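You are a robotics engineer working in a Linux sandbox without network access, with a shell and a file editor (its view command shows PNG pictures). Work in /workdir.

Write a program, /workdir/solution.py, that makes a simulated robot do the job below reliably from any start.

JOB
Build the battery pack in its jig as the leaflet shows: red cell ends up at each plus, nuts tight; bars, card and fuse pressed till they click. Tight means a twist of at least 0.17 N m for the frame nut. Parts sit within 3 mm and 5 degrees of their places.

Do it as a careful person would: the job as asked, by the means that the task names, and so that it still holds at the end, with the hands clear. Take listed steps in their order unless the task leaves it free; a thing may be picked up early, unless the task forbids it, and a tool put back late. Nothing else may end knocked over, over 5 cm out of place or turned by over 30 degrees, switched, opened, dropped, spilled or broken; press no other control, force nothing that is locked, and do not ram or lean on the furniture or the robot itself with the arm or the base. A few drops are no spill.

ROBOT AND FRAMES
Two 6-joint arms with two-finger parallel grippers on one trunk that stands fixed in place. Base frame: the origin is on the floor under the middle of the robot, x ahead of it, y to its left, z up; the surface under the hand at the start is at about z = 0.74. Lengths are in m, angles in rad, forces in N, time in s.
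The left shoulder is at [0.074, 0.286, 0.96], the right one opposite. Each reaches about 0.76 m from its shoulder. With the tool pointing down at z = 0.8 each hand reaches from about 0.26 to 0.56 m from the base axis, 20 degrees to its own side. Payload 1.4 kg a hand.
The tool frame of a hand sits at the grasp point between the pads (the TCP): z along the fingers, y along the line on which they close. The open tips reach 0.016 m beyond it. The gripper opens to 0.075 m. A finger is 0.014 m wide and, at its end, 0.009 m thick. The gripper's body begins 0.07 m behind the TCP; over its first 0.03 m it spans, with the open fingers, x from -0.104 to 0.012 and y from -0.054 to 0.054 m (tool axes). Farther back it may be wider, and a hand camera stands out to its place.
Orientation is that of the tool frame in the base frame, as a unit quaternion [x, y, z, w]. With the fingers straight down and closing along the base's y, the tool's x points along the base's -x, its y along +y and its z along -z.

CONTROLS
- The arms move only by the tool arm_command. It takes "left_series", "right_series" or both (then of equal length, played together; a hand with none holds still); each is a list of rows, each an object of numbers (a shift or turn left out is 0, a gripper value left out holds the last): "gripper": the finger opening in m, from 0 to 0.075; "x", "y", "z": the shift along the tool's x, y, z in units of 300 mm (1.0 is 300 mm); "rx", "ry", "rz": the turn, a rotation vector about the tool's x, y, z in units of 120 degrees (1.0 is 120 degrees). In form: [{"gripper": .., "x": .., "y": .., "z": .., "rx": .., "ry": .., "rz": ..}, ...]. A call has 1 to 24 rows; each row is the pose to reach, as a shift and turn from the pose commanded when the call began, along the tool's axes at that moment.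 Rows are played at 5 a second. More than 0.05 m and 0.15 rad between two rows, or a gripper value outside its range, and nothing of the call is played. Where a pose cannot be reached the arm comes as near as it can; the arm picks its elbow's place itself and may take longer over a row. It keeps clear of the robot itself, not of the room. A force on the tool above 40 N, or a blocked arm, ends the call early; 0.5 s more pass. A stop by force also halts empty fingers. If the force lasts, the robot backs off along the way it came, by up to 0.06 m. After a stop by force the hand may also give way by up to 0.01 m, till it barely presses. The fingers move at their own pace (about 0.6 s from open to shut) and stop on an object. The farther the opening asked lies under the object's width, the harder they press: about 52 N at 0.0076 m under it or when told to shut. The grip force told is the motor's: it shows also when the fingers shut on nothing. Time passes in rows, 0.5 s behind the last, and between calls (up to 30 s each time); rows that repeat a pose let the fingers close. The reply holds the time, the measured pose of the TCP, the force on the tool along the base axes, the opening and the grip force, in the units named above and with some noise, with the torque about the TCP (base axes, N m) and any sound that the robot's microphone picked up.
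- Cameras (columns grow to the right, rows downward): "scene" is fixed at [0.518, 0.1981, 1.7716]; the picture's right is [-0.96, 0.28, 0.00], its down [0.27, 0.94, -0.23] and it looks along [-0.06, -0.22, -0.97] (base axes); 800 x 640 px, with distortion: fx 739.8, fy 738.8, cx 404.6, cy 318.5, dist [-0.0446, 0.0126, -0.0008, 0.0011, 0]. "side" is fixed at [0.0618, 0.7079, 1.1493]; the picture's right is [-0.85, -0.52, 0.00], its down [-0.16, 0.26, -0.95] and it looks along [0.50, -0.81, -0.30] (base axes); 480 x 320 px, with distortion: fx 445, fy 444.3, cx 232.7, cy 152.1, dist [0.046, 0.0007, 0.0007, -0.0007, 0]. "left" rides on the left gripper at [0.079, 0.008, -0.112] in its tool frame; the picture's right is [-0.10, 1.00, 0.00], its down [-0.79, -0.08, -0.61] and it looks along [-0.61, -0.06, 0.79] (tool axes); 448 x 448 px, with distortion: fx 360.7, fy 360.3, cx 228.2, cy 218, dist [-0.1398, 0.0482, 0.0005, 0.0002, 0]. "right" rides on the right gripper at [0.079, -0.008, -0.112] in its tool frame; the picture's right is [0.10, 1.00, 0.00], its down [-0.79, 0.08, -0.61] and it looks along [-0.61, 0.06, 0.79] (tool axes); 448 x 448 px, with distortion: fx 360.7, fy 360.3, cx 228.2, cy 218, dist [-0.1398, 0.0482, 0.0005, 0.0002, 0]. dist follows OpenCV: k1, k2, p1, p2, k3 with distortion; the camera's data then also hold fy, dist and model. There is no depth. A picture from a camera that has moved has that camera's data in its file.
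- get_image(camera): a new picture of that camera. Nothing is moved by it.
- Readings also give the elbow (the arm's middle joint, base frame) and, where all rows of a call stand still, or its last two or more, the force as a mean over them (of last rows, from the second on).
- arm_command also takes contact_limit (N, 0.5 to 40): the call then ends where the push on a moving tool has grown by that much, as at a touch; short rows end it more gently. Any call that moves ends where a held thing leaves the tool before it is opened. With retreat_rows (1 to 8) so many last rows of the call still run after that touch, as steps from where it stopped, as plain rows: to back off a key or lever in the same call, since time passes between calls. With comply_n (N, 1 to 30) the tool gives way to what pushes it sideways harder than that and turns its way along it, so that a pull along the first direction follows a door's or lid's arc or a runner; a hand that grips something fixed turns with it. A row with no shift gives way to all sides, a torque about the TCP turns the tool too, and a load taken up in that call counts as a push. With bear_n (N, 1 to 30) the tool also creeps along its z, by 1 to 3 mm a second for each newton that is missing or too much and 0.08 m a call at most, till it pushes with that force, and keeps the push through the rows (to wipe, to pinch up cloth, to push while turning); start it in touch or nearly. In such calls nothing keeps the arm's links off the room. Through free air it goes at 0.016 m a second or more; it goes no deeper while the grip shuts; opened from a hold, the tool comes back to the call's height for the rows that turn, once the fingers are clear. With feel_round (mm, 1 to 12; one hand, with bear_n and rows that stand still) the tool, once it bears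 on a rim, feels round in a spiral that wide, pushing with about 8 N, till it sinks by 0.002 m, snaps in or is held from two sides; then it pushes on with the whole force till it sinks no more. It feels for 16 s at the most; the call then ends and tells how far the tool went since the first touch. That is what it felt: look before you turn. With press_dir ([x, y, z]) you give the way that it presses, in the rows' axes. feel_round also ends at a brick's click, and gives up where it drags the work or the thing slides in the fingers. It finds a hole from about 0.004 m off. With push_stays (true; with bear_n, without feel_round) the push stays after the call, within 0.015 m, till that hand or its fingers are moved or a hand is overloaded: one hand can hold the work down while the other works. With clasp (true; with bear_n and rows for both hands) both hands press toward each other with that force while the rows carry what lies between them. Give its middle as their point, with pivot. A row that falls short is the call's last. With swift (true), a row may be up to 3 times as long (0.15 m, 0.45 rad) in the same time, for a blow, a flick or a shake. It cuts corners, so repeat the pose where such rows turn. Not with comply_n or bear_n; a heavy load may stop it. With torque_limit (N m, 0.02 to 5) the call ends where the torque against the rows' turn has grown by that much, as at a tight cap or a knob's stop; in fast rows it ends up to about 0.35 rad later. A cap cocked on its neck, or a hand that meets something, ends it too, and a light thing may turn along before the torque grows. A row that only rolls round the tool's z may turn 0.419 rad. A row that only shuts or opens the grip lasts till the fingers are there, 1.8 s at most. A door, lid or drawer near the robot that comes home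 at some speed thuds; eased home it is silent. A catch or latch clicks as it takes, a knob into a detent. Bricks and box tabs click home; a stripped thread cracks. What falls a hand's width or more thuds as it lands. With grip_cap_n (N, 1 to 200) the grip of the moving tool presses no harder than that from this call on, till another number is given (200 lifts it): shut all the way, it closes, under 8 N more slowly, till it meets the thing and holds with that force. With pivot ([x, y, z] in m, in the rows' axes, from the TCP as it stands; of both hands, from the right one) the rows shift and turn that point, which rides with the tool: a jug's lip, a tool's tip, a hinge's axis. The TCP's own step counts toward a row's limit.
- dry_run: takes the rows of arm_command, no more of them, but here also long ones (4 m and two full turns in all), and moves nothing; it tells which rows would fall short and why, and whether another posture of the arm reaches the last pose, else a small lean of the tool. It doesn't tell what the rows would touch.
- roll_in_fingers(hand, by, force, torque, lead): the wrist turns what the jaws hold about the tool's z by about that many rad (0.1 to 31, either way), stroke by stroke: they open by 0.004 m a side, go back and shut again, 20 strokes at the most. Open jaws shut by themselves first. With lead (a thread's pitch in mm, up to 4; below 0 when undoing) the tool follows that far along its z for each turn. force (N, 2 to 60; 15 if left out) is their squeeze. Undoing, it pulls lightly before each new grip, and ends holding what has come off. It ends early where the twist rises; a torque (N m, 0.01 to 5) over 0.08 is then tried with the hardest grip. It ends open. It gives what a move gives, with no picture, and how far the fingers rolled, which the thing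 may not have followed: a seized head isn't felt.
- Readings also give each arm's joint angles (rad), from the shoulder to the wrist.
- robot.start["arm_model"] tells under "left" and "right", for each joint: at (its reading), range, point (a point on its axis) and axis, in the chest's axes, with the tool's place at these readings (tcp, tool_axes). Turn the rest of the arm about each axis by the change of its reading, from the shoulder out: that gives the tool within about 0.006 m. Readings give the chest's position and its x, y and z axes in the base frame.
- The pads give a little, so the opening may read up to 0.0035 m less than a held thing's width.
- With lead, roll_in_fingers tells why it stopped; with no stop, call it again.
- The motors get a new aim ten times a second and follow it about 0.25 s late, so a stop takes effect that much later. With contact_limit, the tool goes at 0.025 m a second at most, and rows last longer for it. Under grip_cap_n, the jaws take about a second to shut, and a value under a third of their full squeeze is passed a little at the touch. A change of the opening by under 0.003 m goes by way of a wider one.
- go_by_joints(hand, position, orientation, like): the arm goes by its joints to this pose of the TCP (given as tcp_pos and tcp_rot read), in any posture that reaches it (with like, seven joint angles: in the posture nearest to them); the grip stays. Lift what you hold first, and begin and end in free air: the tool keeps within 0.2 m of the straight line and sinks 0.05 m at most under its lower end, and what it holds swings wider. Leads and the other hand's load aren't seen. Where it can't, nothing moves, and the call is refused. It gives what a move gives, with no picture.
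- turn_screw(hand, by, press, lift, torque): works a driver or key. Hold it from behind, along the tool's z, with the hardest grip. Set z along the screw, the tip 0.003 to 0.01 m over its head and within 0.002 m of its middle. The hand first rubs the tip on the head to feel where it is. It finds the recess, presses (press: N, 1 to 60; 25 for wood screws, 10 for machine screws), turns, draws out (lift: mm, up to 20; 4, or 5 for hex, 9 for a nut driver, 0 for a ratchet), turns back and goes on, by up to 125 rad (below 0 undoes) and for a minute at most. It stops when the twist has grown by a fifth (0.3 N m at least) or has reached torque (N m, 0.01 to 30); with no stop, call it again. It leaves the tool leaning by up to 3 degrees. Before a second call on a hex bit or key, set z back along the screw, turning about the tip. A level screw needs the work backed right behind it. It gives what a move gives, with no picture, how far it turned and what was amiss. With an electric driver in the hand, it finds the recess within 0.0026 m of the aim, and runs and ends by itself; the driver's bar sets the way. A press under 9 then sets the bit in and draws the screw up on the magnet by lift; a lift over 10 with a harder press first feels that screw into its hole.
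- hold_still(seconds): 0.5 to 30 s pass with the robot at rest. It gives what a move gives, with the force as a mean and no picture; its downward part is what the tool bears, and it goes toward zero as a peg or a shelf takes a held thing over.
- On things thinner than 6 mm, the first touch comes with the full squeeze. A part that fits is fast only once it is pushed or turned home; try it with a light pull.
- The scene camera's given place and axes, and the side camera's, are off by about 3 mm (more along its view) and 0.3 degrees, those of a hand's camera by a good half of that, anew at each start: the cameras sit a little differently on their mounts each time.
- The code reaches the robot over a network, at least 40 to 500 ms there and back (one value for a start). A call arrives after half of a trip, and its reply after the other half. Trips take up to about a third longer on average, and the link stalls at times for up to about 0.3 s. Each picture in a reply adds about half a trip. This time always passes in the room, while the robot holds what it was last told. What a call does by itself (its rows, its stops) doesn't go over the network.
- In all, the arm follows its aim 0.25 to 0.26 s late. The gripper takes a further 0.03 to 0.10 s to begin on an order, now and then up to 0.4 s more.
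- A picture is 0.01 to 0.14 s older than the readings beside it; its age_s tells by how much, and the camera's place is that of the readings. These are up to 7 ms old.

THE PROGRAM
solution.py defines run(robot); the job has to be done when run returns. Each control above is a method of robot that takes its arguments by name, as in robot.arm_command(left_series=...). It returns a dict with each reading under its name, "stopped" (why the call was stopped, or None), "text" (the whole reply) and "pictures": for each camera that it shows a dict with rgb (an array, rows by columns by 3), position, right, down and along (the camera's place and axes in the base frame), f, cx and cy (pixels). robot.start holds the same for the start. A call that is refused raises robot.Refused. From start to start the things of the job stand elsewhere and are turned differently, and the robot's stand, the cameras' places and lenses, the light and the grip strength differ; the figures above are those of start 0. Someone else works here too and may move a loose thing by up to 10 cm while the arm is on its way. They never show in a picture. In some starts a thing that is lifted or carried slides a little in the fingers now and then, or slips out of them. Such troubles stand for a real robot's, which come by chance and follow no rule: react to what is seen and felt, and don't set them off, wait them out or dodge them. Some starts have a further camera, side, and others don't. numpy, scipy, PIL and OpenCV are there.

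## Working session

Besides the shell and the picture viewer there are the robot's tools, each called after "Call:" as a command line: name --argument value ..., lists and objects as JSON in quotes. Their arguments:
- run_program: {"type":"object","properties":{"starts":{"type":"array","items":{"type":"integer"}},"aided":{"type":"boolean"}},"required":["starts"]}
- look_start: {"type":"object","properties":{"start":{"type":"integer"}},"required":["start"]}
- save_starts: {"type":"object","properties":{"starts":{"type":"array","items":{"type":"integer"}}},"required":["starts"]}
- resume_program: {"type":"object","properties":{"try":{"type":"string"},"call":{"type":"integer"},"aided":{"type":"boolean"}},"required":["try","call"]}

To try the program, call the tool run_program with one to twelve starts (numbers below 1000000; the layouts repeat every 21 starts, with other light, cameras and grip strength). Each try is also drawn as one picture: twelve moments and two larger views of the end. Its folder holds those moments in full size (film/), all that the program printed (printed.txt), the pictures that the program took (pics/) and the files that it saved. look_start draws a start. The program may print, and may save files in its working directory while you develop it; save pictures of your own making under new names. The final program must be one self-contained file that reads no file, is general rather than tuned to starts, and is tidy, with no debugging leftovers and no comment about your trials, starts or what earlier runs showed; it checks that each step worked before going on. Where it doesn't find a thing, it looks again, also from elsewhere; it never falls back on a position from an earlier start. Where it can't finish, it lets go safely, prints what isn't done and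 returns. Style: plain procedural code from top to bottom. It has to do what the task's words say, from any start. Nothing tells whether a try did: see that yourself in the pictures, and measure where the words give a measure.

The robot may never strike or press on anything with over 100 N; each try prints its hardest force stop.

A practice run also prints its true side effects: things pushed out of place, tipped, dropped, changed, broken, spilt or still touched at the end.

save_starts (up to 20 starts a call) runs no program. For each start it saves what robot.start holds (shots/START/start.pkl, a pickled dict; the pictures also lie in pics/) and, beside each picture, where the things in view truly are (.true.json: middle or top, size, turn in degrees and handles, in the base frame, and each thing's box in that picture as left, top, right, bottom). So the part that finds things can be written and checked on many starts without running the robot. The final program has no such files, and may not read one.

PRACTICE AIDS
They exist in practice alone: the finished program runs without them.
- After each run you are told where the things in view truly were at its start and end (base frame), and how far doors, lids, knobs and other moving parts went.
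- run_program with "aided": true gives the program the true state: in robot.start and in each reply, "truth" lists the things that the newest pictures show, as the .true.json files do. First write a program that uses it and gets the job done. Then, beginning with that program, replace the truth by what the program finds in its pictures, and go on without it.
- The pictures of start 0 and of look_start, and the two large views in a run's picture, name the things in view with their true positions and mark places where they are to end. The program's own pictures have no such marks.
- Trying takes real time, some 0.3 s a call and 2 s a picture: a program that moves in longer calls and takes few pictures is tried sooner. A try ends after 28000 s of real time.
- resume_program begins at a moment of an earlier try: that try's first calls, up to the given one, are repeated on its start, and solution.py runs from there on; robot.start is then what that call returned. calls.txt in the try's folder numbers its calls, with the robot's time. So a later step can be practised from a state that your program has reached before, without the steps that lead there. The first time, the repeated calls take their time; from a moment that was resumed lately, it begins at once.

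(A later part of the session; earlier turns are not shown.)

```bash
cd /workdir; cat src/f_plan.py
```

```text
# ---------------------------------------------------------------- grasps

PAD = 9
PADS = (0, 0, PAD)
HOVER = 40
SLACK = 3
THIN = 10
CHEST_FRONT, CHEST_TOP = 164, 872
BAR_GRIPS = [(0, 16, (0, -8, 8), (15, 12, 17.5)), (1, 40, (0, -3.5, 3.5), (15, 11, 5))]
CELL_GRIP = (0, 18, (0, -2, 2), (57, 50, 33, 12))
# For each kind: the axis that the fingers close along, the width there, and where the pads
# may lie along the other level axis and along z, the best first. Thin parts are held poorly by their faces.
GRIPS = {
    "holder": [(0, 56.5, (0, -15, 15, -30, 30, -50, 50), (11, 14))],
    "frame": [(0, 30.5, (0, -20, 20, -45, 45, -70, 70, -100, 100), (9, 11.5))],
    "plus cell": [CELL_GRIP],
    "minus cell": [CELL_GRIP],
    "nut": [(0, 23, (0,), (11, 13, 4.5))],
    "blue bar": BAR_GRIPS,
    "yellow bar": [(0, 16, (0, -12, 12, -28, 28), (15, 12, 17.5))],
    "red bar": BAR_GRIPS,
    "card": [(1, 60, (0, -3, 3, -6, 6, -7, 7), (31, 35, 25)), (0, 6.5, (0,), (35.5, 38.5))],
    "fuse": [(1, 28.4, (0, -3, 3, -5.2, 5.2, -7.6, 7.6, -9.3, 9.3), (22, 26)), (0, 8.7, (0,), (26, 29))],
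}


@cache
def symmetries(kind):
    """The turns about a part's z that leave it the same."""
    count = 24 if is_round(kind) else 2 if kind.endswith(("bar", "fuse")) else 1
    return np.array([pose(turn=(0, 0, 2 * np.pi * k / count)) for k in range(count)])


def hand_skin():
    """Points over a hand that grips nothing, and opens by SLACK a side: x, y, z, the way they
    move as it opens, and how much room they need (0 to 2)."""
    rows = []
    fingers = [(lattice(x, (-0.5 * side, (thick + SLACK) * side), z), side, piece // 2)
               for side in BOTH for piece, (x, thick, z) in enumerate(FINGER_BLOCKS)]
    for block, side, need in fingers + [(block, 0, 2) for block in BODY]:
        sizes = [length(block[-1] - block[-1 - step]) for step in (4, 2, 1)]
        shares = lattice(*[np.linspace(0, 1, int(size / (6.5, 11, 18)[need]) + 2) for size in sizes])
        shares = shares[((shares == 0) | (shares == 1)).any(1)]
        points = np.where(lattice((0, 1), (0, 1), (0, 1)), shares[:, None], 1 - shares[:, None]).prod(2) @ block
        rows += [(*point, side, need) for point in points]
    return np.array(rows, np.float32)


SKIN = hand_skin()
PAD_FACE = lattice(evenly(-7, 7, 1), [0], evenly(2, TIP, 1))
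# The corners of a hand that come nearest to the table.
OUTPOSTS = np.float32([(-7, 0, TIP), (7, 0, TIP), (-31, 0, 5), (-49, 0, -11), (-104, 0, -46.5), (88, 0, -104), (102, 0, -123)])


def hand_points(tools, widths):
    tools = np.float32(tools)
    opening = np.float32(widths)[:, None] / 2 * tools[:, :3, 1]
    return SKIN[:, :3] @ tools[:, :3, :3].transpose(0, 2, 1) + tools[:, None, :3, 3] + opening[:, None] * SKIN[:, 3, None]


@cache
def grips_of(kind):
    """All the poses of a hand on a part, with their widths and how poorly they hold."""
    rows = []
    for rank, (axis, width, alongs, heights) in enumerate(GRIPS[kind]):
        for sign in BOTH if len(symmetries(kind)) == 1 else (1,):
            closing = sign * np.eye(3)[axis]
            upright = pose_of_axes([np.cross(closing, (0, 0, -1)), closing, (0, 0, -1)], 0)
            for angle, along, height in lattice(np.arange(0, 360, 5) * DEG, alongs, heights):
                pads = pose(along * np.eye(3)[1 - axis] + (0, 0, height), closing * angle) @ upright
                cost = (40 if width < THIN else 2 * rank) + 3 * abs(along) / max(max(alongs), 10) + abs(height - heights[0]) / 8
                rows.append((pads @ pose((0, 0, -PAD)), width, cost))
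    tools, widths, costs = map(np.array, zip(*rows))
    solids = shape_of(kind).solids
    body = hand_points(tools, widths)[:, SKIN[:, 3] == 0].reshape(-1, 3)
    free = ~np.any([is_inside(solid, body, 8).reshape(len(tools), -1).any(1) for solid in solids], 0)
    touch = np.array([is_inside(solids[0], apply(tool, PAD_FACE), 0).mean() for tool in tools])
    free &= touch > [0.22 * touch[widths == width].max() for width in widths]
    return Record(tools=tools[free], widths=widths[free], costs=np.float32(costs[free]))


def room_around(*left_out):
    """Height maps of everything but these parts, each with a wider margin than the one before."""
    things = [thing for thing in known(*left_out) if thing.parent.kind != "arm"]
    heights = np.maximum(height_map(things), world.strangers)
    heights[:world.top.any(1).argmax() - 4] -= 50
    return np.array([cv2.dilate(heights, cv2.getStructuringElement(cv2.MORPH_ELLIPSE, (2 * cells + 1,) * 2)) + above
                     for cells, above in ((0, 0.8), (1, 0.8), (2, 1.5), (4, 6), (8, 14))])


def crowding(tools, widths, room):
    """A cost for how near the hand comes to things at each pose; infinite where it would touch them."""
    costs, need = np.zeros(len(tools)), np.int32(SKIN[:, 4])
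    for start in range(0, len(tools), 100):
        batch = slice(start, start + 100)
        points = hand_points(tools[batch], widths[batch])
        rows, columns = map_cells(points)
        cells = np.ravel_multi_index((need, rows, columns), room.shape)
        for level, cost in ((2, 0.7), (1, 4), (0, np.inf)):
            costs[batch][(room[level:].ravel()[cells] > points[..., 2] - float(table_level())).any(1)] = cost
    return costs


def body_room(reads):
    """How far ahead of the robot's base axis the hand stays, where it is lower than the chest's top."""
    corners = np.c_[np.vstack(BODY), np.ones(8 * len(BODY))].T
    return (reads[..., 0, :] @ corners + 3 * np.maximum(reads[..., 2, :] @ corners - CHEST_TOP, 0)).min(-1)


def strain(arm, tools, caution=1.0):
    """A cost for how near its limits and the robot's chest the arm is at each pose; infinite beyond them."""
    joints = joints_to_reach(arm, tools)
    slack = np.minimum(joints - arm.limits[0], arm.limits[1] - joints).min(-1)
    elbow = arm.bends[2] + arm.signs[2] * (joints[..., 2] - arm.at[2])
    room = body_room(tool_at(arm, joints)) - CHEST_FRONT
    cost = 4 * np.exp(-slack / 0.15) + 3 * np.exp((0.42 - elbow) / 0.22) + np.maximum(20 - room, 0) / 3
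    return np.where((slack > 0.07 * caution - 0.045) & (elbow > 0.17 + 0.25 * caution) & (room > 10 * caution - 4), cost, np.inf)


def effort(arm, tools, lift):
    """The strain at each pose and above it, with a cost for being like one at which a step went wrong."""
    costs = np.maximum(strain(arm, tools), strain(arm, raised(tools, lift)))
    for failed in arm.failures:
        near = length(tools[:, :2, 3] - failed[:2, 3]) < 25
        costs += 5 * (near & ((tools[:, :3, :3] * failed[:3, :3]).sum((1, 2)) > 2.97))
    return costs


# ---------------------------------------------------------------- planning a part's way

# What it costs to take a part anew, and to go on from a stand in the rack.
REGRASP, STANDING = 7, 20
# How a thin part may lean as it goes into a slot, which leaves the hand more room.
LEANS = {"card": (0, -0.16, 0.16, -0.23, 0.23), "fuse": (0, -0.17, 0.17, -0.27, 0.27)}
STROKE_STEP = 0.14


def station(thing, place, room, lift=HOVER):
    """A place of a part, with the cost of each way to hold it there (by arm, equal turn and grip)."""
    tools = (place @ symmetries(thing.kind))[:, None] @ thing.grips.tools
    pitch = np.arctan2(-tools[..., 2, 0], -tools[..., 2, 2])
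    use = (np.abs(tools[..., 2, 1]) < 0.3) & (pitch > -42 * DEG) & (pitch < 72 * DEG)
    corners = OUTPOSTS @ tools[use][:, :3, :3].transpose(0, 2, 1) + tools[use][:, None, :3, 3]
    use[use] = (room[0][map_cells(corners)] < corners[..., 2] - table_level()).all(1)
    costs = np.full((len(world.arms), *use.shape), np.inf, np.float32)
    for row, arm in zip(costs, world.arms):
        row[use] = effort(arm, tools[use], lift)
    return Record(place=place, costs=costs + np.float32((pitch / DEG - 10) / 30) ** 2, checked=False, toll=np.inf)


def station_at(thing, spot, room, toll=np.inf):
    """The station of a spot; a way may end there at this toll, and some more if the part has to lean."""
    stop = station(thing, raised(where(spot.base) @ spot.held, spot.short), room, spot.depth + 20 if spot.depth else HOVER)
    stop.spot, stop.toll = spot, toll + 3 * bool(spot.lean) + 150 * spot.lean ** 2
    return stop


def check_room(thing, stop, room):
    """Adds to a station's costs how near the hand comes to other things. Fingers on the faces of a thin
    part need less room than the rough shape of the hand takes."""
    turns, grips = np.nonzero(np.isfinite(stop.costs).any(0))
    tools, widths = stop.place @ symmetries(thing.kind)[turns] @ thing.grips.tools[grips], thing.grips.widths[grips]
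    stop.costs[:, turns, grips] += crowding(tools, widths - 12 * (widths < THIN), room)
    stop.checked = True
    return stop


def is_as_usual(thing):
    """Tells if a part stands upright or lies in its usual way."""
    usual = resting(thing.shape, RESTS[thing.kind][0])[2, :3]
    return where(thing)[2, 2] > 0.8 or (where(thing) @ symmetries(thing.kind))[:, 2, :3].dot(usual).max() > 0.8


def free_spots(thing, turn, room):
    """The spots on the table where a part that is turned so may be put down for a new grasp."""
    spots = []
    taken = (room[3] > 7) | (cv2.erode(world.top, np.ones((15, 15), np.uint8)) == 0)
    rest = resting(thing.shape, turn)
    corners = apply(rest, np.vstack(thing.shape.corners))
    sole = lattice(*[evenly(low - 6, high + 6, 6) for low, high in zip(corners.min(0)[:2], corners.max(0)[:2])], [0])
    centres = lattice(np.arange(260, 620, 20), np.arange(-400, 401, 20), [table_level()])
    for yaw in np.arange(0, 2 * np.pi / (len(symmetries(thing.kind)) if rest[2, 2] > 0.9 else 1) - 0.01, 15 * DEG):
        spin = pose(turn=(0, 0, yaw))
        free = centres[~taken[map_cells(centres[:, None] + apply(spin, sole))].any(1)]
        while len(free):
            spots.append(spot_on(world.table, np.linalg.inv(where(world.table)) @ pose(free[0]) @ spin @ rest))
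            free = free[length(free - free[0]) > (50 if is_round(thing.kind) and rest[2, 2] > 0.9 else 70)]
    return spots


def stands_for(thing):
    """The spots in the card's slot of its rack, where a thin part stands upright for a new grasp."""
    if thing.kind not in LEANS:
        return []
    depth = {"card": 14.1, "fuse": 11.2}[thing.kind]
    return [spot_on(first("card rack"), pose((-25, 0, 16.9 - depth), (0, 0, yaw)), depth, depth - 2.2, lean)
            for yaw in (0, np.pi)[:3 - len(symmetries(thing.kind))] for lean in LEANS[thing.kind]]


def best_way(thing, start, stops):
    """The cheapest way from station to station: its cost and its legs as (to, arm, grip)."""
    costs, tolls = np.array([stop.costs.min(1) for stop in stops]), np.float32([stop.toll for stop in stops])
    onward, holding = tolls, []
    for _ in range(4 if np.isinf(tolls).any() else 1):
        table = costs + onward[:, None, None]
        holding.append((table.min(0) + thing.grips.costs, table.argmin(0)))
        onward = np.where(np.isinf(tolls), (costs + holding[-1][0]).min((1, 2)) + REGRASP, tolls)
    legs, total = [], (start.costs.min(1) + holding[-1][0]).min()
    while np.isinf(start.toll) and np.isfinite(total):
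        value, following = holding.pop()
        arm, grip = np.unravel_index((start.costs.min(1) + value).argmin(), value.shape)
        start = stops[following[arm, grip]]
        legs.append((start, arm, grip))
    return total, legs


def turned(spot, turn):
    return Record(**vars(spot) | {"local": spot.local @ turn, "held": spot.held @ turn})


def plan(thing, seat, by_table):
    """The first leg of a part's best way to its seat, or None."""
    thing.grips, room = grips_of(thing.kind), room_around(thing)
    start = check_room(thing, station(thing, where(thing), room), room)
    stops = [station_at(thing, spot_on(first(seat.base), seat.local, seat.depth, seat.rest, lean), room, 0)
             for lean in LEANS.get(thing.kind, [0])]
    if by_table:
        turns = RESTS[thing.kind][:1 if is_as_usual(thing) else 2]
        stops += [station_at(thing, spot, room) for turn in turns for spot in free_spots(thing, turn, room)]
        stops += [station_at(thing, spot, room, STANDING) for spot in stands_for(thing) if where(thing)[2, 2] < 0.8]
    cost, legs = best_way(thing, start, stops)
    while [check_room(thing, stop, room) for stop, _, _ in legs if not stop.checked]:
        cost, legs = best_way(thing, start, stops)
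    if not legs:
        return None
    stop, arm, grip = legs[0]
    begin, end = (symmetries(thing.kind)[there.costs[arm, :, grip].argmin()] for there in (start, stop))
    return Record(cost=cost, thing=thing, arm=world.arms[arm], grip=begin @ thing.grips.tools[grip],
                  width=thing.grips.widths[grip], roll=0, spot=turned(stop.spot, end @ begin.T), legs=legs)


def choose_leg(things, seat):
    """The best next move toward a seat of any of these parts; the wider searches are made only where needed."""
    legs = []
    for by_table, enough in ((False, 11), (True, np.inf)):
        legs += filter(None, (plan(thing, seat, by_table) for thing in things))
        if any(leg.cost < enough for leg in legs):
            return min(legs, key=lambda leg: leg.cost)
    return None


def plan_fetch(thing):
    """A grasp with the hand rolled outward, for a part that is too far off for a square one; or None."""
    room, grips = room_around(thing), grips_of(thing.kind)
    for roll in 0.12, 0.22, 0.32:
        rolled = [pose(PADS, (sign * roll, 0, 0)) @ pose((0, 0, -PAD)) for sign in BOTH]
        ways = np.array([equal @ grips.tools @ turn for equal in symmetries(thing.kind) for turn in rolled]).reshape(-1, 4, 4)
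        tools, widths = where(thing) @ ways, np.resize(grips.widths, len(ways)) + 10 * roll
        costs = np.array([effort(arm, tools, HOVER) for arm in world.arms]) + np.resize(grips.costs, len(ways))
        costs[:, tools[:, 2, 2] > -0.5] = np.inf
        usable = np.isfinite(costs).any(0)
        costs[:, usable] += crowding(tools[usable], widths[usable], room)
        arm, way = np.unravel_index(costs.argmin(), costs.shape)
        if np.isfinite(costs[arm, way]):
            return Record(thing=thing, arm=world.arms[arm], grip=ways[way], width=widths[way], roll=roll, spot=None)
    return None


def spare_spot(arm):
    """Where a hand can put down what it holds: in one of its ways of resting, or else just as it is held."""
    thing, room = arm.held, room_around()
    as_held = [offset(np.eye(4), pointing_down((0, 0, 0), 0, pitch) @ thing.local)[3:] / DEG for pitch in (0, 0.4, 0.8)]
    for turns in RESTS[thing.kind], as_held:
        spots = stands_for(thing) + [spot for turn in turns for spot in free_spots(thing, turn, room)]
        spots = [turned(spot, equal) for spot in spots for equal in symmetries(thing.kind)]
        places = np.array([raised(where(spot.base) @ spot.held, spot.short) for spot in spots])
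        tools = places @ np.linalg.inv(thing.local)
        costs = effort(arm, tools, HOVER) + length(tools[:, :3, 3] - where(arm)[:3, 3]) / 200 + 3 * (tools - places)[:, 2, 2]
        costs += np.maximum(MAP_X[world.top.any(1).argmax()] + 100 - places[:, 0, 3], 0) / 10
        for index in np.argsort(costs)[:min(np.isfinite(costs).sum(), 300)]:
            if np.isfinite(crowding(tools[[index]], [thing.width], room)[0]):
                return spots[index]
    raise Trouble(f"there is no room to put the {thing.kind} down")


def ways_onto(thing, room):
    """Poses of a shut hand with its tips on top of a part, and their costs for each arm."""
    body = apply(where(thing), thing.shape.corners[0])
    top = np.r_[body[body[:, 2] > body[:, 2].max() - 3].mean(0)[:2], body[:, 2].max()]
    angles = lattice(np.arange(-180, 180, 10), np.arange(-20, 65, 10))
    tools = np.array([pointing_down(top, yaw, pitch) @ pose((-7 * np.sign(pitch), 0, -TIP)) for yaw, pitch in angles * DEG])
    near = crowding(raised(tools, 1), np.zeros(len(tools)), room) + (angles[:, 1] / 15) ** 2
    return tools, np.array([near + effort(arm, tools, HOVER) for arm in world.arms])


def plan_press(thing):
    """The arm that presses on a part, and its pose on it: a little short, since the tips slide ahead under load."""
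    tools, costs = ways_onto(thing, room_around(thing))
    arm, way = np.unravel_index(costs.argmin(), costs.shape)
    if np.isinf(costs[arm, way]):
        raise Trouble(f"the {thing.kind} cannot be pressed")
    return world.arms[arm], np.linalg.inv(where(thing)) @ pose((-3.5, 0, 0)) @ tools[way]


def round_nut(nut, yaws):
    """The poses of a hand that has a nut between its pads, at these yaws."""
    return np.array([pointing_down(where(nut)[:3, 3] + (0, 0, 11 + PAD), yaw) for yaw in yaws])


def plan_strokes(nut):
    """The arm that can turn a nut farthest in one stroke, and the yaws along that stroke."""
    yaws = np.arange(0, -10, -STROKE_STEP)
    tools = round_nut(nut, yaws)
    costs = np.array([strain(arm, tools) for arm in world.arms])
    for count in (23, 19, 15, 11, 7):
        worst = np.lib.stride_tricks.sliding_window_view(costs, count, 1).max(-1)
        arm, begin = np.unravel_index(worst.argmin(), worst.shape)
        if worst[arm, begin] < 2.5 + 25 / count:
            return world.arms[arm], yaws[begin:][:count]
    raise Trouble("the nut cannot be turned")


def shifts_to_grip(thing, room):
    """The straight shifts on the table that bring a part nearer to a place where it can be gripped, the best first."""
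    place, points = where(thing), thing.shape.edges[::4, :3]
    sole = apply(place, points - 3 * np.sign(points - thing.shape.middle))
    across = np.arange(-340, 341, 20)
    shifts = lattice(np.arange(-160, 81, 20), across, [0])
    ends = map_cells(sole + shifts[:, None])
    free = ((room[2][ends] < 3) & (cv2.erode(world.top, np.ones((21, 21), np.uint8))[ends] > 0)).all(1)
    costs = np.full(len(shifts), 1e3, np.float32)
    for k in np.flatnonzero(free):
        grip = check_room(thing, station(thing, pose(shifts[k]) @ place, room), room).costs.min()
        costs[k] = min(grip + max(sole[:, 0].mean() + shifts[k, 0] - 480, 0) / 15, 1e3)
    for _ in range(40):
        onward = cv2.erode(costs.reshape(-1, len(across)), cv2.getStructuringElement(cv2.MORPH_CROSS, (3, 3)))
        costs[free] = np.minimum(costs, onward.ravel() + 2)[free]
    costs += length(shifts) / 60
    ways = [k for k in np.argsort(costs) if costs[k] < 1e3 and 15 < length(shifts[k]) < 130
            and room[0][map_cells(sole + np.linspace(0.15, 1, 20)[:, None, None] * shifts[k])].max() < 3]
    return [shifts[k] for k in ways if costs[k] < costs[ways[0]] + 5]


def shifts_to_topple(thing):
    """The shifts of its top that tip a long part from its side onto its underside, or from its head onto a side."""
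    across, _, up = (where(thing)[:3, :3].T * (1, 1, 0))
    return [-15 * up * length(up)] if length(up) > 0.5 else [15 * across, -15 * across]


def ways_behind(thing, shift, room):
    """Poses of a shut hand that stands with its side square behind a low part, and their costs for each arm."""
    way, middle = shift / length(shift), apply(where(thing), thing.shape.middle)
    squarest = max(np.vstack([where(thing)[:3, :3].T, -where(thing)[:3, :3].T]) * (1, 1, 0), key=way.dot)
    askew, way = squarest @ way < 0.94, squarest / length(squarest)
    back = middle + way * (((apply(where(thing), np.vstack(thing.shape.corners)) - middle) @ way).min() - 15)
    tools, near = [], []
    for side, pitch, aside in lattice(BOTH, np.arange(-20, 65, 10) * DEG, (0, -3, 3, -6, 6, -9, 9)):
        above_tip = (middle[2] - table_level() - 3 - 7 * abs(np.sin(pitch))) / np.cos(pitch)
        tools.append(pointing_down(back + aside * np.cross(way, (0, 0, 1)), np.arctan2(way[1], way[0]) + side * np.pi / 2, pitch)
                     @ pose((0, 0, above_tip - TIP)))
        near.append((pitch / (25 * DEG)) ** 2 + abs(aside) / 2)
    tools = np.array(tools)
    near += crowding(tools, np.zeros(len(tools)), room) + (np.inf if askew else 0)
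    return tools, np.array([near + effort(arm, tools, HOVER) for arm in world.arms])


def plan_drag(thing):
    """How a part is slid or tipped over: pushed from behind if there is room, else pressed from above. Or None."""
    room = room_around(thing)
    if height_map([thing]).max() > 45:
        return None
    onto = ways_onto(thing, room)
    toppled = where(thing)[2, 2] < 0.85 and thing.kind.endswith(("bar", "frame"))
    shifts = shifts_to_topple(thing) if toppled else shifts_to_grip(thing, room)[:12]
    for pressed, shift in product((True,) if toppled else (False, True), shifts):
        tools, costs = onto if pressed else ways_behind(thing, shift, room)
        usable = np.isfinite(costs).any(0)
        if usable.any():
            tools = tools[usable]
            near = [crowding(pose(share * shift) @ tools, np.zeros(len(tools)), room) for share in np.linspace(0.1, 1, 7)]
            total = costs[:, usable] + np.max(near, 0) + [strain(arm, pose(shift) @ tools) for arm in world.arms]
            arm, way = np.unravel_index(total.argmin(), total.shape)
            if np.isfinite(total[arm, way]):
                return Record(arm=world.arms[arm], tool=np.linalg.inv(where(thing)) @ tools[way], pressed=pressed,
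                              shift=shift * (1 + 8 / length(shift)))
    return None
```

```bash
cd /workdir; export OMP_NUM_THREADS=1; (ONLY="card fuse" python p1.py 0 1 2 3 4 5 6 7 8 9 > v/p1a.txt 2>&1 &) ; ONLY="card fuse" python p1.py 10 11 12 13 14 15 16 17 18 19 > v/p1b.txt 2>&1; sleep 15; cat v/p1a.txt v/p1b.txt
```

```text
0 [420. -64.] 5s card R 5 w60 p48/50 y0 holder | fuse RR 17 w28 p0/0 y-90 node | fuse R 7 w28 p-20/70 y0 holder
1 [366.  25.] 4s card R 5 w60 p44/45 y0 holder | fuse RR 20 w28 p35/35 y-60 node | fuse R 8 w28 p-25/65 y0 holder
2 [384.  65.] 0s card R 9 w60 p44/45 y0 holder | fuse R 9 w28 p50/-40 y-180 holder
3 [374. -49.] 3s card R 9 w60 p58/60 y0 holder | fuse RL 25 w28 p45/45 y30 node | fuse L 9 w28 p50/-40 y-180 holder
4 [367. -15.] 7s card R 21 w60 p19/33 y0 holder lean-13 | thumb left p-20 y-170 | fuse RL 20 w28 p40/40 y60 node | fuse L 9 w28 p-25/65 y0 holder
5 [384. -83.] 3s card R 8 w60 p44/45 y0 holder | fuse R 18 w28 p-15/65 y0 holder lean10 | thumb left p-20 y-170
6 [ 365. -108.] 9s card R 8 w60 p44/45 y0 holder | fuse RR 26 w28 p0/0 y-75 node | fuse R 12 w28 p-25/65 y0 holder
7 [358. -38.] 10s card R 6 w60 p43/45 y0 holder | pushed | DRAG fuse [ 408. -136.] a106 right [   0. -108.] p0 y16 | fuse RR 19 w28 p15/15 y75 node | fuse R 9 w28 p-25/65 y0 holder
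8 [ 320. -134.] 10s card R 48 w6 p5/5 y90 holder lean-9 | thumb left p0 y-180 | fuse R 34 w28 p-25/55 y0 card r lean10 | fuse R 48 w9 p5/5 y90 holder lean10 | thumb left p0 y-180
9 [375.  52.] 4s card R 6 w60 p59/60 y0 holder | fuse RR 21 w28 p20/20 y90 node | fuse R 10 w28 p-25/65 y0 holder
10 [367. -26.] 9s card R 10 w60 p43/45 y0 holder | fuse RL 23 w28 p30/30 y60 node | fuse L 12 w28 p-25/65 y0 holder
11 [366. -45.] 6s card R 9 w60 p43/45 y0 holder | fuse RR 21 w28 p10/10 y90 node | fuse R 11 w28 p50/-40 y180 holder
12 [ 433. -129.] 3s card R 5 w60 p43/45 y0 holder | fuse RR 17 w28 p15/15 y-75 node | fuse R 8 w28 p-20/70 y0 holder
13 [ 374. -117.] 3s card MISSING | fuse RR 22 w28 p20/20 y-60 node | fuse R 8 w28 p-25/65 y0 holder
14 [ 321. -120.] 18s card R 48 w6 p5/5 y91 holder lean-9 | thumb left p60 y-60 | fuse RR 44 w28 p0/0 y75 node | fuse R 33 w28 p-25/55 y0 card r lean10 | fuse R 51 w9 p10/10 y91 holder lean10 | thumb left p60 y-50
15 [421.  24.] 5s card R 5 w60 p43/45 y1 holder | fuse RR 16 w28 p0/0 y105 node | fuse R 7 w28 p-20/70 y1 holder
16 [372.  74.] 9s card R 6 w60 p58/60 y-1 holder | fuse LR 21 w28 p0/0 y60 node | fuse R 11 w28 p50/-40 y179 holder
17 [364.  35.] 3s card R 6 w60 p43/45 y0 holder | fuse RR 20 w28 p0/0 y-75 node | fuse R 11 w28 p-25/65 y0 holder
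18 [415. -47.] 3s card R 5 w60 p48/50 y0 holder | fuse RR 19 w28 p35/35 y60 node | fuse R 7 w28 p-20/70 y0 holder
19 [373. -79.] 4s card R 8 w60 p59/60 y0 holder | fuse RL 20 w28 p0/0 y-75 node | fuse L 11 w28 p50/-40 y-180 holder
```

```bash
cd /workdir; cat src/g_move.py src/h_seats.py src/i_look.py
```

```text
# ---------------------------------------------------------------- moving

ROW_UNITS = np.repeat([300, 120 * DEG], 3)
STIFFNESS = 1000 * np.array([400, 400, 400, 20, 18, 9])  # of the joints, in N mm a rad


def call(control, **arguments):
    """Calls the robot, and keeps count of the catches that have been heard to take and not to let go."""
    reply = getattr(world.robot, control)(**arguments)
    heard = reply["text"].partition("heard:")[2].split("\n")[0]
    world.clicks += heard.count("snap") + heard.count("click") - heard.count("pop")
    return reply


def command(**arguments):
    """Moves the arms and takes in their readings."""
    reply = call("arm_command", **arguments)
    for arm in world.arms:
        note_pose(arm, read_pose(reply, arm.name))
        arm.gap = 1000 * reply[arm.name + "_finger_gap"]
        arm.force, arm.moment = np.array(reply[arm.name + "_wrist_force"]), 1000 * np.array(reply[arm.name + "_moment"])
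    return reply


def rows_for(origin, readings):
    """The rows that lead through these poses; the turn may grow beyond half a circle."""
    steps = np.array([offset(origin, reading) for reading in readings])
    for before, turn in zip(steps[:, 3:], steps[1:, 3:]):
        if length(turn - before) > np.pi:
            turn *= 1 - 2 * np.pi / length(turn)
    return [dict(zip(("x", "y", "z", "rx", "ry", "rz"), map(float, step / ROW_UNITS))) for step in steps]


def play(arm, readings, gap=None, told=None, **options):
    """Moves a hand through poses that are given as the robot reads them. A hand under load is not
    where it was last told to be."""
    origins = [arm.read if told is None else told, *readings]
    for start in range(0, len(readings), 24):
        rows = rows_for(origins[start], readings[start:start + 24])
        if gap is not None:
            rows[0]["gripper"] = float(np.clip(gap, 0, 75)) / 1000
        reply = command(**{arm.name + "_series": rows}, **options)
        if reply["stopped"] or "out of reach" in reply["text"]:
            break
    return reply


def between(start, end, step=35.0, turn=0.12):
    """Poses in a straight line after start and up to end."""
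    motion = offset(start, end)
    count = int(max(length(motion[:3]) / step, length(motion[3:]) / turn)) + 1
    return [moved(start, motion * (k + 1) / count) for k in range(count)]


def go(arm, target, step=35.0, gap=None, **options):
    """Moves a hand straight to where it truly is at the target."""
    goal = reading_for(arm, target)
    return play(arm, between(arm.read, goal, step) + [goal], gap, **options)


def has_hold(arm):
    return arm.gap > max(arm.held.width - 5, 1)


def check_hold(arm):
    if arm.held and not has_hold(arm):
        raise Trouble(f"the {arm.held.kind} slipped out of the fingers")


def check_move(arm, reply):
    check_hold(arm)
    if reply["stopped"]:
        raise Trouble(f"the {arm.name} arm was stopped: {reply['stopped']}")


def servo(arm, target, within, turn=0.012, tries=4):
    """Corrects a hand till its grasp point, or the foot of what it holds, is at the target.
    The joints stick a little, so the wrist is left alone once it is near enough."""
    point = arm.held.local[:3, 3] if arm.held else np.zeros(3)
    for _ in range(tries):
        shift = apply(target, point) - apply(where(arm), point)
        if length(shift) > 80:
            break
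        if length(offset(where(arm), target)[3:]) > turn or length(shift) > 6:
            goal = reading_for(arm, target)
        elif length(shift * (1, 1, 0.6)) > within:
            joints = joints_for(arm, arm.read)
            motions = motions_at(arm, joints)[:, :3]
            joints[:3] += np.linalg.solve(motions[:3] + np.cross(motions[3:].T, apply(arm.read, point)).T, shift)
            goal = tool_at(arm, joints)
        else:
            break
        check_move(arm, play(arm, between(arm.read, goal, 10) + [goal]))
        if length(arm.force) > 12:
            break
    if length(apply(target, point) - apply(where(arm), point)) > within + 4 or length(arm.force) > 12:
        raise Trouble(f"the {arm.name} hand is held up")


def spaced(arm, joints, step, turn):
    """Read poses along a path of joint angles, as far apart as a row may be."""
    poses = tool_at(arm, joints)
    motions = np.array([offset(a, b) for a, b in zip(poses, poses[1:])])
    rows = np.r_[0, np.cumsum(np.maximum(length(motions[:, :3]) / step, length(motions[:, 3:]) / turn))]
    shares = np.linspace(0, 1, int(rows[-1]) + 3)[1:]
    marks = rows[-1] * np.minimum(shares * 1.1, 0.5 + shares / 2)
    return tool_at(arm, np.transpose([np.interp(marks, rows, angle) for angle in joints.T]))


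def park_pose(arm):
    return pointing_down((200, arm.side * 520, 980), arm.side * 50 * DEG)


def path_depth(arm, joints, room):
    """How deep the hand and its load come into the room that other things need."""
    reads = tool_at(arm, joints)
    tools = np.array([locate_hand(arm, read)[0] for read in reads])
    points = hand_points(tools, np.full(len(tools), max(arm.gap, 30)))
    if arm.held:
        # A long load may tip in the fingers.
        load = np.array([apply(tool @ arm.held.local, arm.held.shape.edges[::3, :3]) for tool in tools])
        load[..., 2] -= 0.25 * np.maximum(length((load - tools[:, None, :3, 3])[..., :2]) - 30, 0)
        points = np.hstack([points, load])
    body = min(*body_room(reads[[0, -1]]), 180) - body_room(reads).min()
    return max((room[map_cells(points)] + table_level() - points[..., 2]).max(), body - 3)


def route(arm, target):
    """Joint angles that lead up, over everything and down to the target, by the lowest clear way."""
    start, room = where(arm), room_around()[-1]
    ends = [joints_for(arm, arm.read), joints_to_reach(arm, target)]
    drawn_in = joints_for(arm, pointing_down((330, arm.side * 300, 940)))
    shares, ways = np.linspace(0, 1, 41)[:, None], []
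    for lift, pull in sorted(lattice(np.arange(0, 141, 20), (0, 0.3, 0.6, 1)), key=lambda way: way @ (1, 150)):
        level = min(start[2, 3], target[2, 3]) + lift
        up, down = (joints_to_reach(arm, np.array([raised(end, share * max(0, level - end[2, 3])) for share in shares[::4, 0]]))
                    for end in (start, target))
        over = up[-1] + shares * (down[-1] - up[-1])
        over[:, 1:5] += pull * np.sin(np.pi * shares) * (drawn_in - over)[:, 1:5]
        up, over, down = (np.clip(part, *(arm.limits + [[0.02], [-0.02]])) for part in (up, over, down))
        ways.append((path_depth(arm, over, room), np.vstack([ends[0], up[1:-1], over, down[-2:0:-1], ends[1]])))
        if ways[-1][0] <= 0:
            break
    return min(ways, key=lambda way: way[0])[1]


def sweep(arm, joints, gap=None):
    check_move(arm, play(arm, spaced(arm, joints, *((28, 0.11) if arm.held else (40, 0.125))), gap))


def park(arm):
    if length(where(arm)[:3, 3] - park_pose(arm)[:3, 3]) > 100:
        sweep(arm, route(arm, park_pose(arm)))


def travel(arm, target, gap=None):
    """Takes a hand to a pose in free air, with the other one out of the way."""
    for other in world.arms:
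        if other is not arm:
            park(other)
    for _ in range(3):
        sweep(arm, route(arm, target), gap)
        if length(offset(where(arm), target)[:3]) < 35:
            return
    raise Trouble(f"the {arm.name} hand does not get there")


def set_fingers(arm, gap):
    return play(arm, [arm.read] * 3, gap)


def lower(arm, depth):
    """Sinks a hand slowly till it touches, or by this much. Friction in the joints can pass for a
    touch, so it tries on till the hand sinks no more."""
    floor = where(arm)[2, 3] - depth
    for attempt in range(10):
        height = where(arm)[2, 3]
        goal = reading_for(arm, raised(where(arm), floor - height))
        reply = play(arm, between(arm.read, goal, 1.3), contact_limit=7 if attempt and arm.force[2] < 1.5 else 5)
        check_hold(arm)
        if where(arm)[2, 3] < floor + 1.5 or attempt and height - where(arm)[2, 3] < 0.7 or not reply["stopped"]:
            break


def ease_off(arm):
    """Takes back the push that a hand keeps up. The load on its soft joints tells where it is told to be."""
    for _ in range(4):
        if length(arm.force) > 4:
            joints = joints_for(arm, arm.read)
            torques = np.r_[arm.force, arm.moment + np.cross(arm.read[:3, 3], arm.force)] @ motions_at(arm, joints)
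            told = tool_at(arm, joints - 0.6 * torques / STIFFNESS)
            play(arm, between(told, arm.read, 10, 0.06) + [arm.read], told=told)


def bear_down(arm, force, shifts=np.zeros((10, 3)), **options):
    """Presses straight down with this force while the hand goes through these shifts, and eases off."""
    down = [-float(part) for part in where(arm)[2, :3]]
    play(arm, [pose(shift) @ arm.read for shift in shifts], bear_n=force, press_dir=down, **options)
    ease_off(arm)
    unsettle(arm)
    loosen(first("holder"), 2 * IN_PLAY)
    check_hold(arm)

# ---------------------------------------------------------------- the leaflet

def seat(kind, base, at, depth, rest, clicks=False):
    """Where a part goes on another one, how far it sinks into it on the way, and by how much at the
    most it stands out when it has found its way in."""
    return Record(kind=kind, base=base, local=pose(at), depth=depth, rest=rest, clicks=clicks, part=None, tries=0, done=False)


def leaflet_steps():
    cells = [seat(kind, "holder", (ROW, POCKETS[i], 4.5), 13.2, 4)
             for kind, pockets in (("plus cell", (0, 1, 4, 5)), ("minus cell", (2, 3, 6, 7))) for i in pockets]
    return [seat("holder", "jig", (0, 0, 11.2), 6.8, 4.7), *cells,
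            seat("frame", "holder", (ROW, 0, 61.6), 26.4, 3.5),
            *[seat("nut", "holder", (ROW, y, 74.1), 13.9, 10) for y in POSTS],
            *[seat(kind, "holder", (ROW, y, 70.7), 3.9, 3, True)
              for kind, y in (("blue bar", -67.2), ("yellow bar", 0), ("red bar", 67.2))],
            seat("card", "holder", (-18.7, -35.1, 4), 13.7, 10, True),
            seat("fuse", "holder", (-18.7, 50.1, 6.5), 11.2, 9, True)]


def spot_on(base, local, depth=0, rest=0, lean=0):
    """A place for a part. One that is held leaning there is let go a little short of it."""
    held = local @ pose((0, 0, 3), (0, lean, 0)) @ pose((0, 0, -3))
    return Record(base=base, local=local, depth=depth, rest=rest + 4 * abs(lean), lean=lean, held=held, short=4 * bool(lean))


def pose_of(spot):
    return where(spot.base) @ spot.local

# ---------------------------------------------------------------- looking

NUDGED = np.array([2.5, 2.5, 0.1, 0.002, 0.002, 0.08])
SLIDES = np.outer([0.05, 0.7, 3], [2, 0.1, 2, 0.004, 0.07, 0.004])
IN_PLAY = np.array([0.5, 0.5, 0.1, 0.001, 0.001, 0.003])


def is_loose(thing):
    return thing.kind not in FIXED and thing.parent.kind != "arm" and not any(seat.done and seat.part is thing for seat in world.seats)


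def slide_doubt(shot, thing):
    """How far a held part may have slid: a wider doubt counts only if the part then fits the picture clearly better."""
    before, qualities = world.spread.copy(), []
    for doubt, margin in zip(SLIDES, (0, 0.1, 0.3 if thing.width < THIN else 0.15)):
        loosen(thing, doubt, PADS)
        result = fit_part(shot, thing)
        qualities.append((result.quality if verdict(result) else 0) - margin)
        world.spread = before.copy()
    return SLIDES[np.argmax(qualities)]


def follow(shot, thing):
    """Tracks a part; one that may have moved, and is not seen in its place, is sought a little way round."""
    if thing.parent.kind == "arm":
        loosen(thing, slide_doubt(shot, thing), PADS)
    thing.seen, before = track(shot, thing), world.spread.copy()
    if thing.seen is False and is_loose(thing):
        loosen(thing, 2 * NUDGED)
        thing.seen = bool(track(shot, thing))
        world.spread = world.spread if thing.seen else before


def lose(thing):
    thing.not_at.append(apply(where(thing), thing.shape.middle))
    thing.found, thing.misses, thing.hunts = False, 0, 0
    for seat in world.seats:
        seat.done &= seat.part is not thing


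def look(arm):
    """Takes a picture with a hand's camera, and fits all that it shows."""
    picture = call("get_image", camera=arm.name)["pictures"][arm.name]
    note_pose(arm, camera_pose(picture) @ np.linalg.inv(arm.mount))
    shot = develop(picture, arm.camera)
    if arm.gap > 25 and not arm.held:
        calibrate_camera(shot, arm)
    align(shot)
    for thing in known():
        follow(shot, thing)
        ray = where(arm.camera)[:3, 3] - where(thing)[:3, 3]
        thing.misses = 0 if thing.seen else thing.misses + (thing.seen is False and ray[2] > 0.45 * length(ray))
        if thing.misses > 1 and is_loose(thing):
            lose(thing)
    return shot


def look_from_above():
    return develop(call("get_image", camera="scene")["pictures"]["scene"], world.scene)


def astray(shot):
    """The loose parts that are lost, or that a picture doesn't show in their places."""
    return [thing for thing in world.things if is_loose(thing)
            and (not thing.found or verdict(fit_part(shot, thing)) is False)]


def search_all(shot, things, ways, qualities):
    """Looks for these parts in so many of their ways of resting; the clearest finds are settled first."""
    for least in qualities:
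        for thing in things:
            if not thing.seen:
                search(shot, thing, RESTS[thing.kind][:ways], least)


def hunt():
    """Looks for lost parts with the hands' cameras, first where they were last and then all over the table."""
    lost = [thing for thing in world.things if not thing.found and thing.hunts < 2]
    views = list(lattice((290, 430, 570), np.arange(-420, 421, 140)))
    for thing in lost:
        thing.hunts, thing.seen = thing.hunts + 1, None
    while views and not all(thing.found for thing in lost):
        sought = next(thing for thing in lost if not thing.found)
        homes = homes_of(sought)
        last = sought.not_at[-1] if sought.not_at else where(first(homes[0][0] if homes else "jig"))[:3, 3]
        x, y = views.pop(length(np.array(views) - last[:2]).argmin())
        arm = world.arms[int(y < 0)]
        tool = pointing_down((0.7 * x + 50, y, table_level() + 150), 0, (x - 450) / 10 * DEG)
        if world.top[map_cells(np.array([x, y]))]:
            travel(arm, tool, 75)
            search_all(look(arm), [thing for thing in lost if not thing.found], None, [1.05])


def survey():
    """Checks the loose parts from above, and finds those that are not where they were."""
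    if not astray(look_from_above()):
        return
    for arm in world.arms:
        park(arm)
    shot = look_from_above()
    things = astray(shot)
    for thing in things:
        thing.seen = None
    search_all(shot, things, None, [1.25, 1])
    hunt()
    for arm in world.arms:
        park(arm)
    survey_table(look_from_above())


def set_up(robot):
    """Parks the arms and finds all parts in the scene camera's picture."""
    world.__dict__.update(robot=robot, state=np.zeros(STATES), spread=np.zeros((STATES, STATES)), used=0, nodes=[],
                          top=None, strangers=0, clicks=0, seats=leaflet_steps(),
                          faults=(Trouble, robot.Refused, ValueError, cv2.error))
    world.table = add_node(None, pose((0, 0, 740)), [0, 0, 10, 0, 0, 0])
    world.scene = add_node(None, camera_pose(robot.start["pictures"]["scene"]), [3, 3, 5] + [0.005] * 3, balance=None)
    world.arms = [add_arm("left", 1, robot.start), add_arm("right", -1, robot.start)]
    kinds = [*FIXED, *sorted((seat.kind for seat in world.seats), key=lambda kind: -shape_of(kind).radius)]
    world.things = [add_node(world.table, np.eye(4), np.zeros(6), kind=kind, shape=shape_of(kind), found=False,
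                             seen=None, misses=0, hunts=0, not_at=[]) for kind in kinds]
    for arm in world.arms:
        sweep(arm, np.linspace(joints_for(arm, arm.read), joints_for(arm, park_pose(arm)), 40), 75)
    for _ in range(3):
        if not all(first(kind).found for kind in FIXED):
            find_parts(look_from_above())
    if not first("jig").found:
        hunt()
    if not first("jig").found:
        raise Trouble("the jig is not to be seen")


def find_parts(shot):
    survey_table(shot)
    world.leaflets *= 0
    search_all(shot, [thing for thing in world.things if thing.shape.radius > 60], 1, [0])
    survey_table(shot)
    search_all(shot, world.things, 1, [1.25, 1])
    survey_table(shot)


def get_bearings():
    """Lets each hand look at the table from a few sides, which tells how far off its readings are."""
    x, y, _ = where(first("jig"))[:3, 3]
    for arm in world.arms:
        for ahead, aside, height, yaw, pitch in ((0, 130, 220, -20, 0), (60, 100, 160, -80, 20), (40, 150, 140, 45, 5)):
            at = (min(x, 380) + ahead, y / 2 + arm.side * aside, table_level() + height)
            travel(arm, pointing_down(at, arm.side * yaw * DEG, pitch * DEG))
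            look(arm)
```

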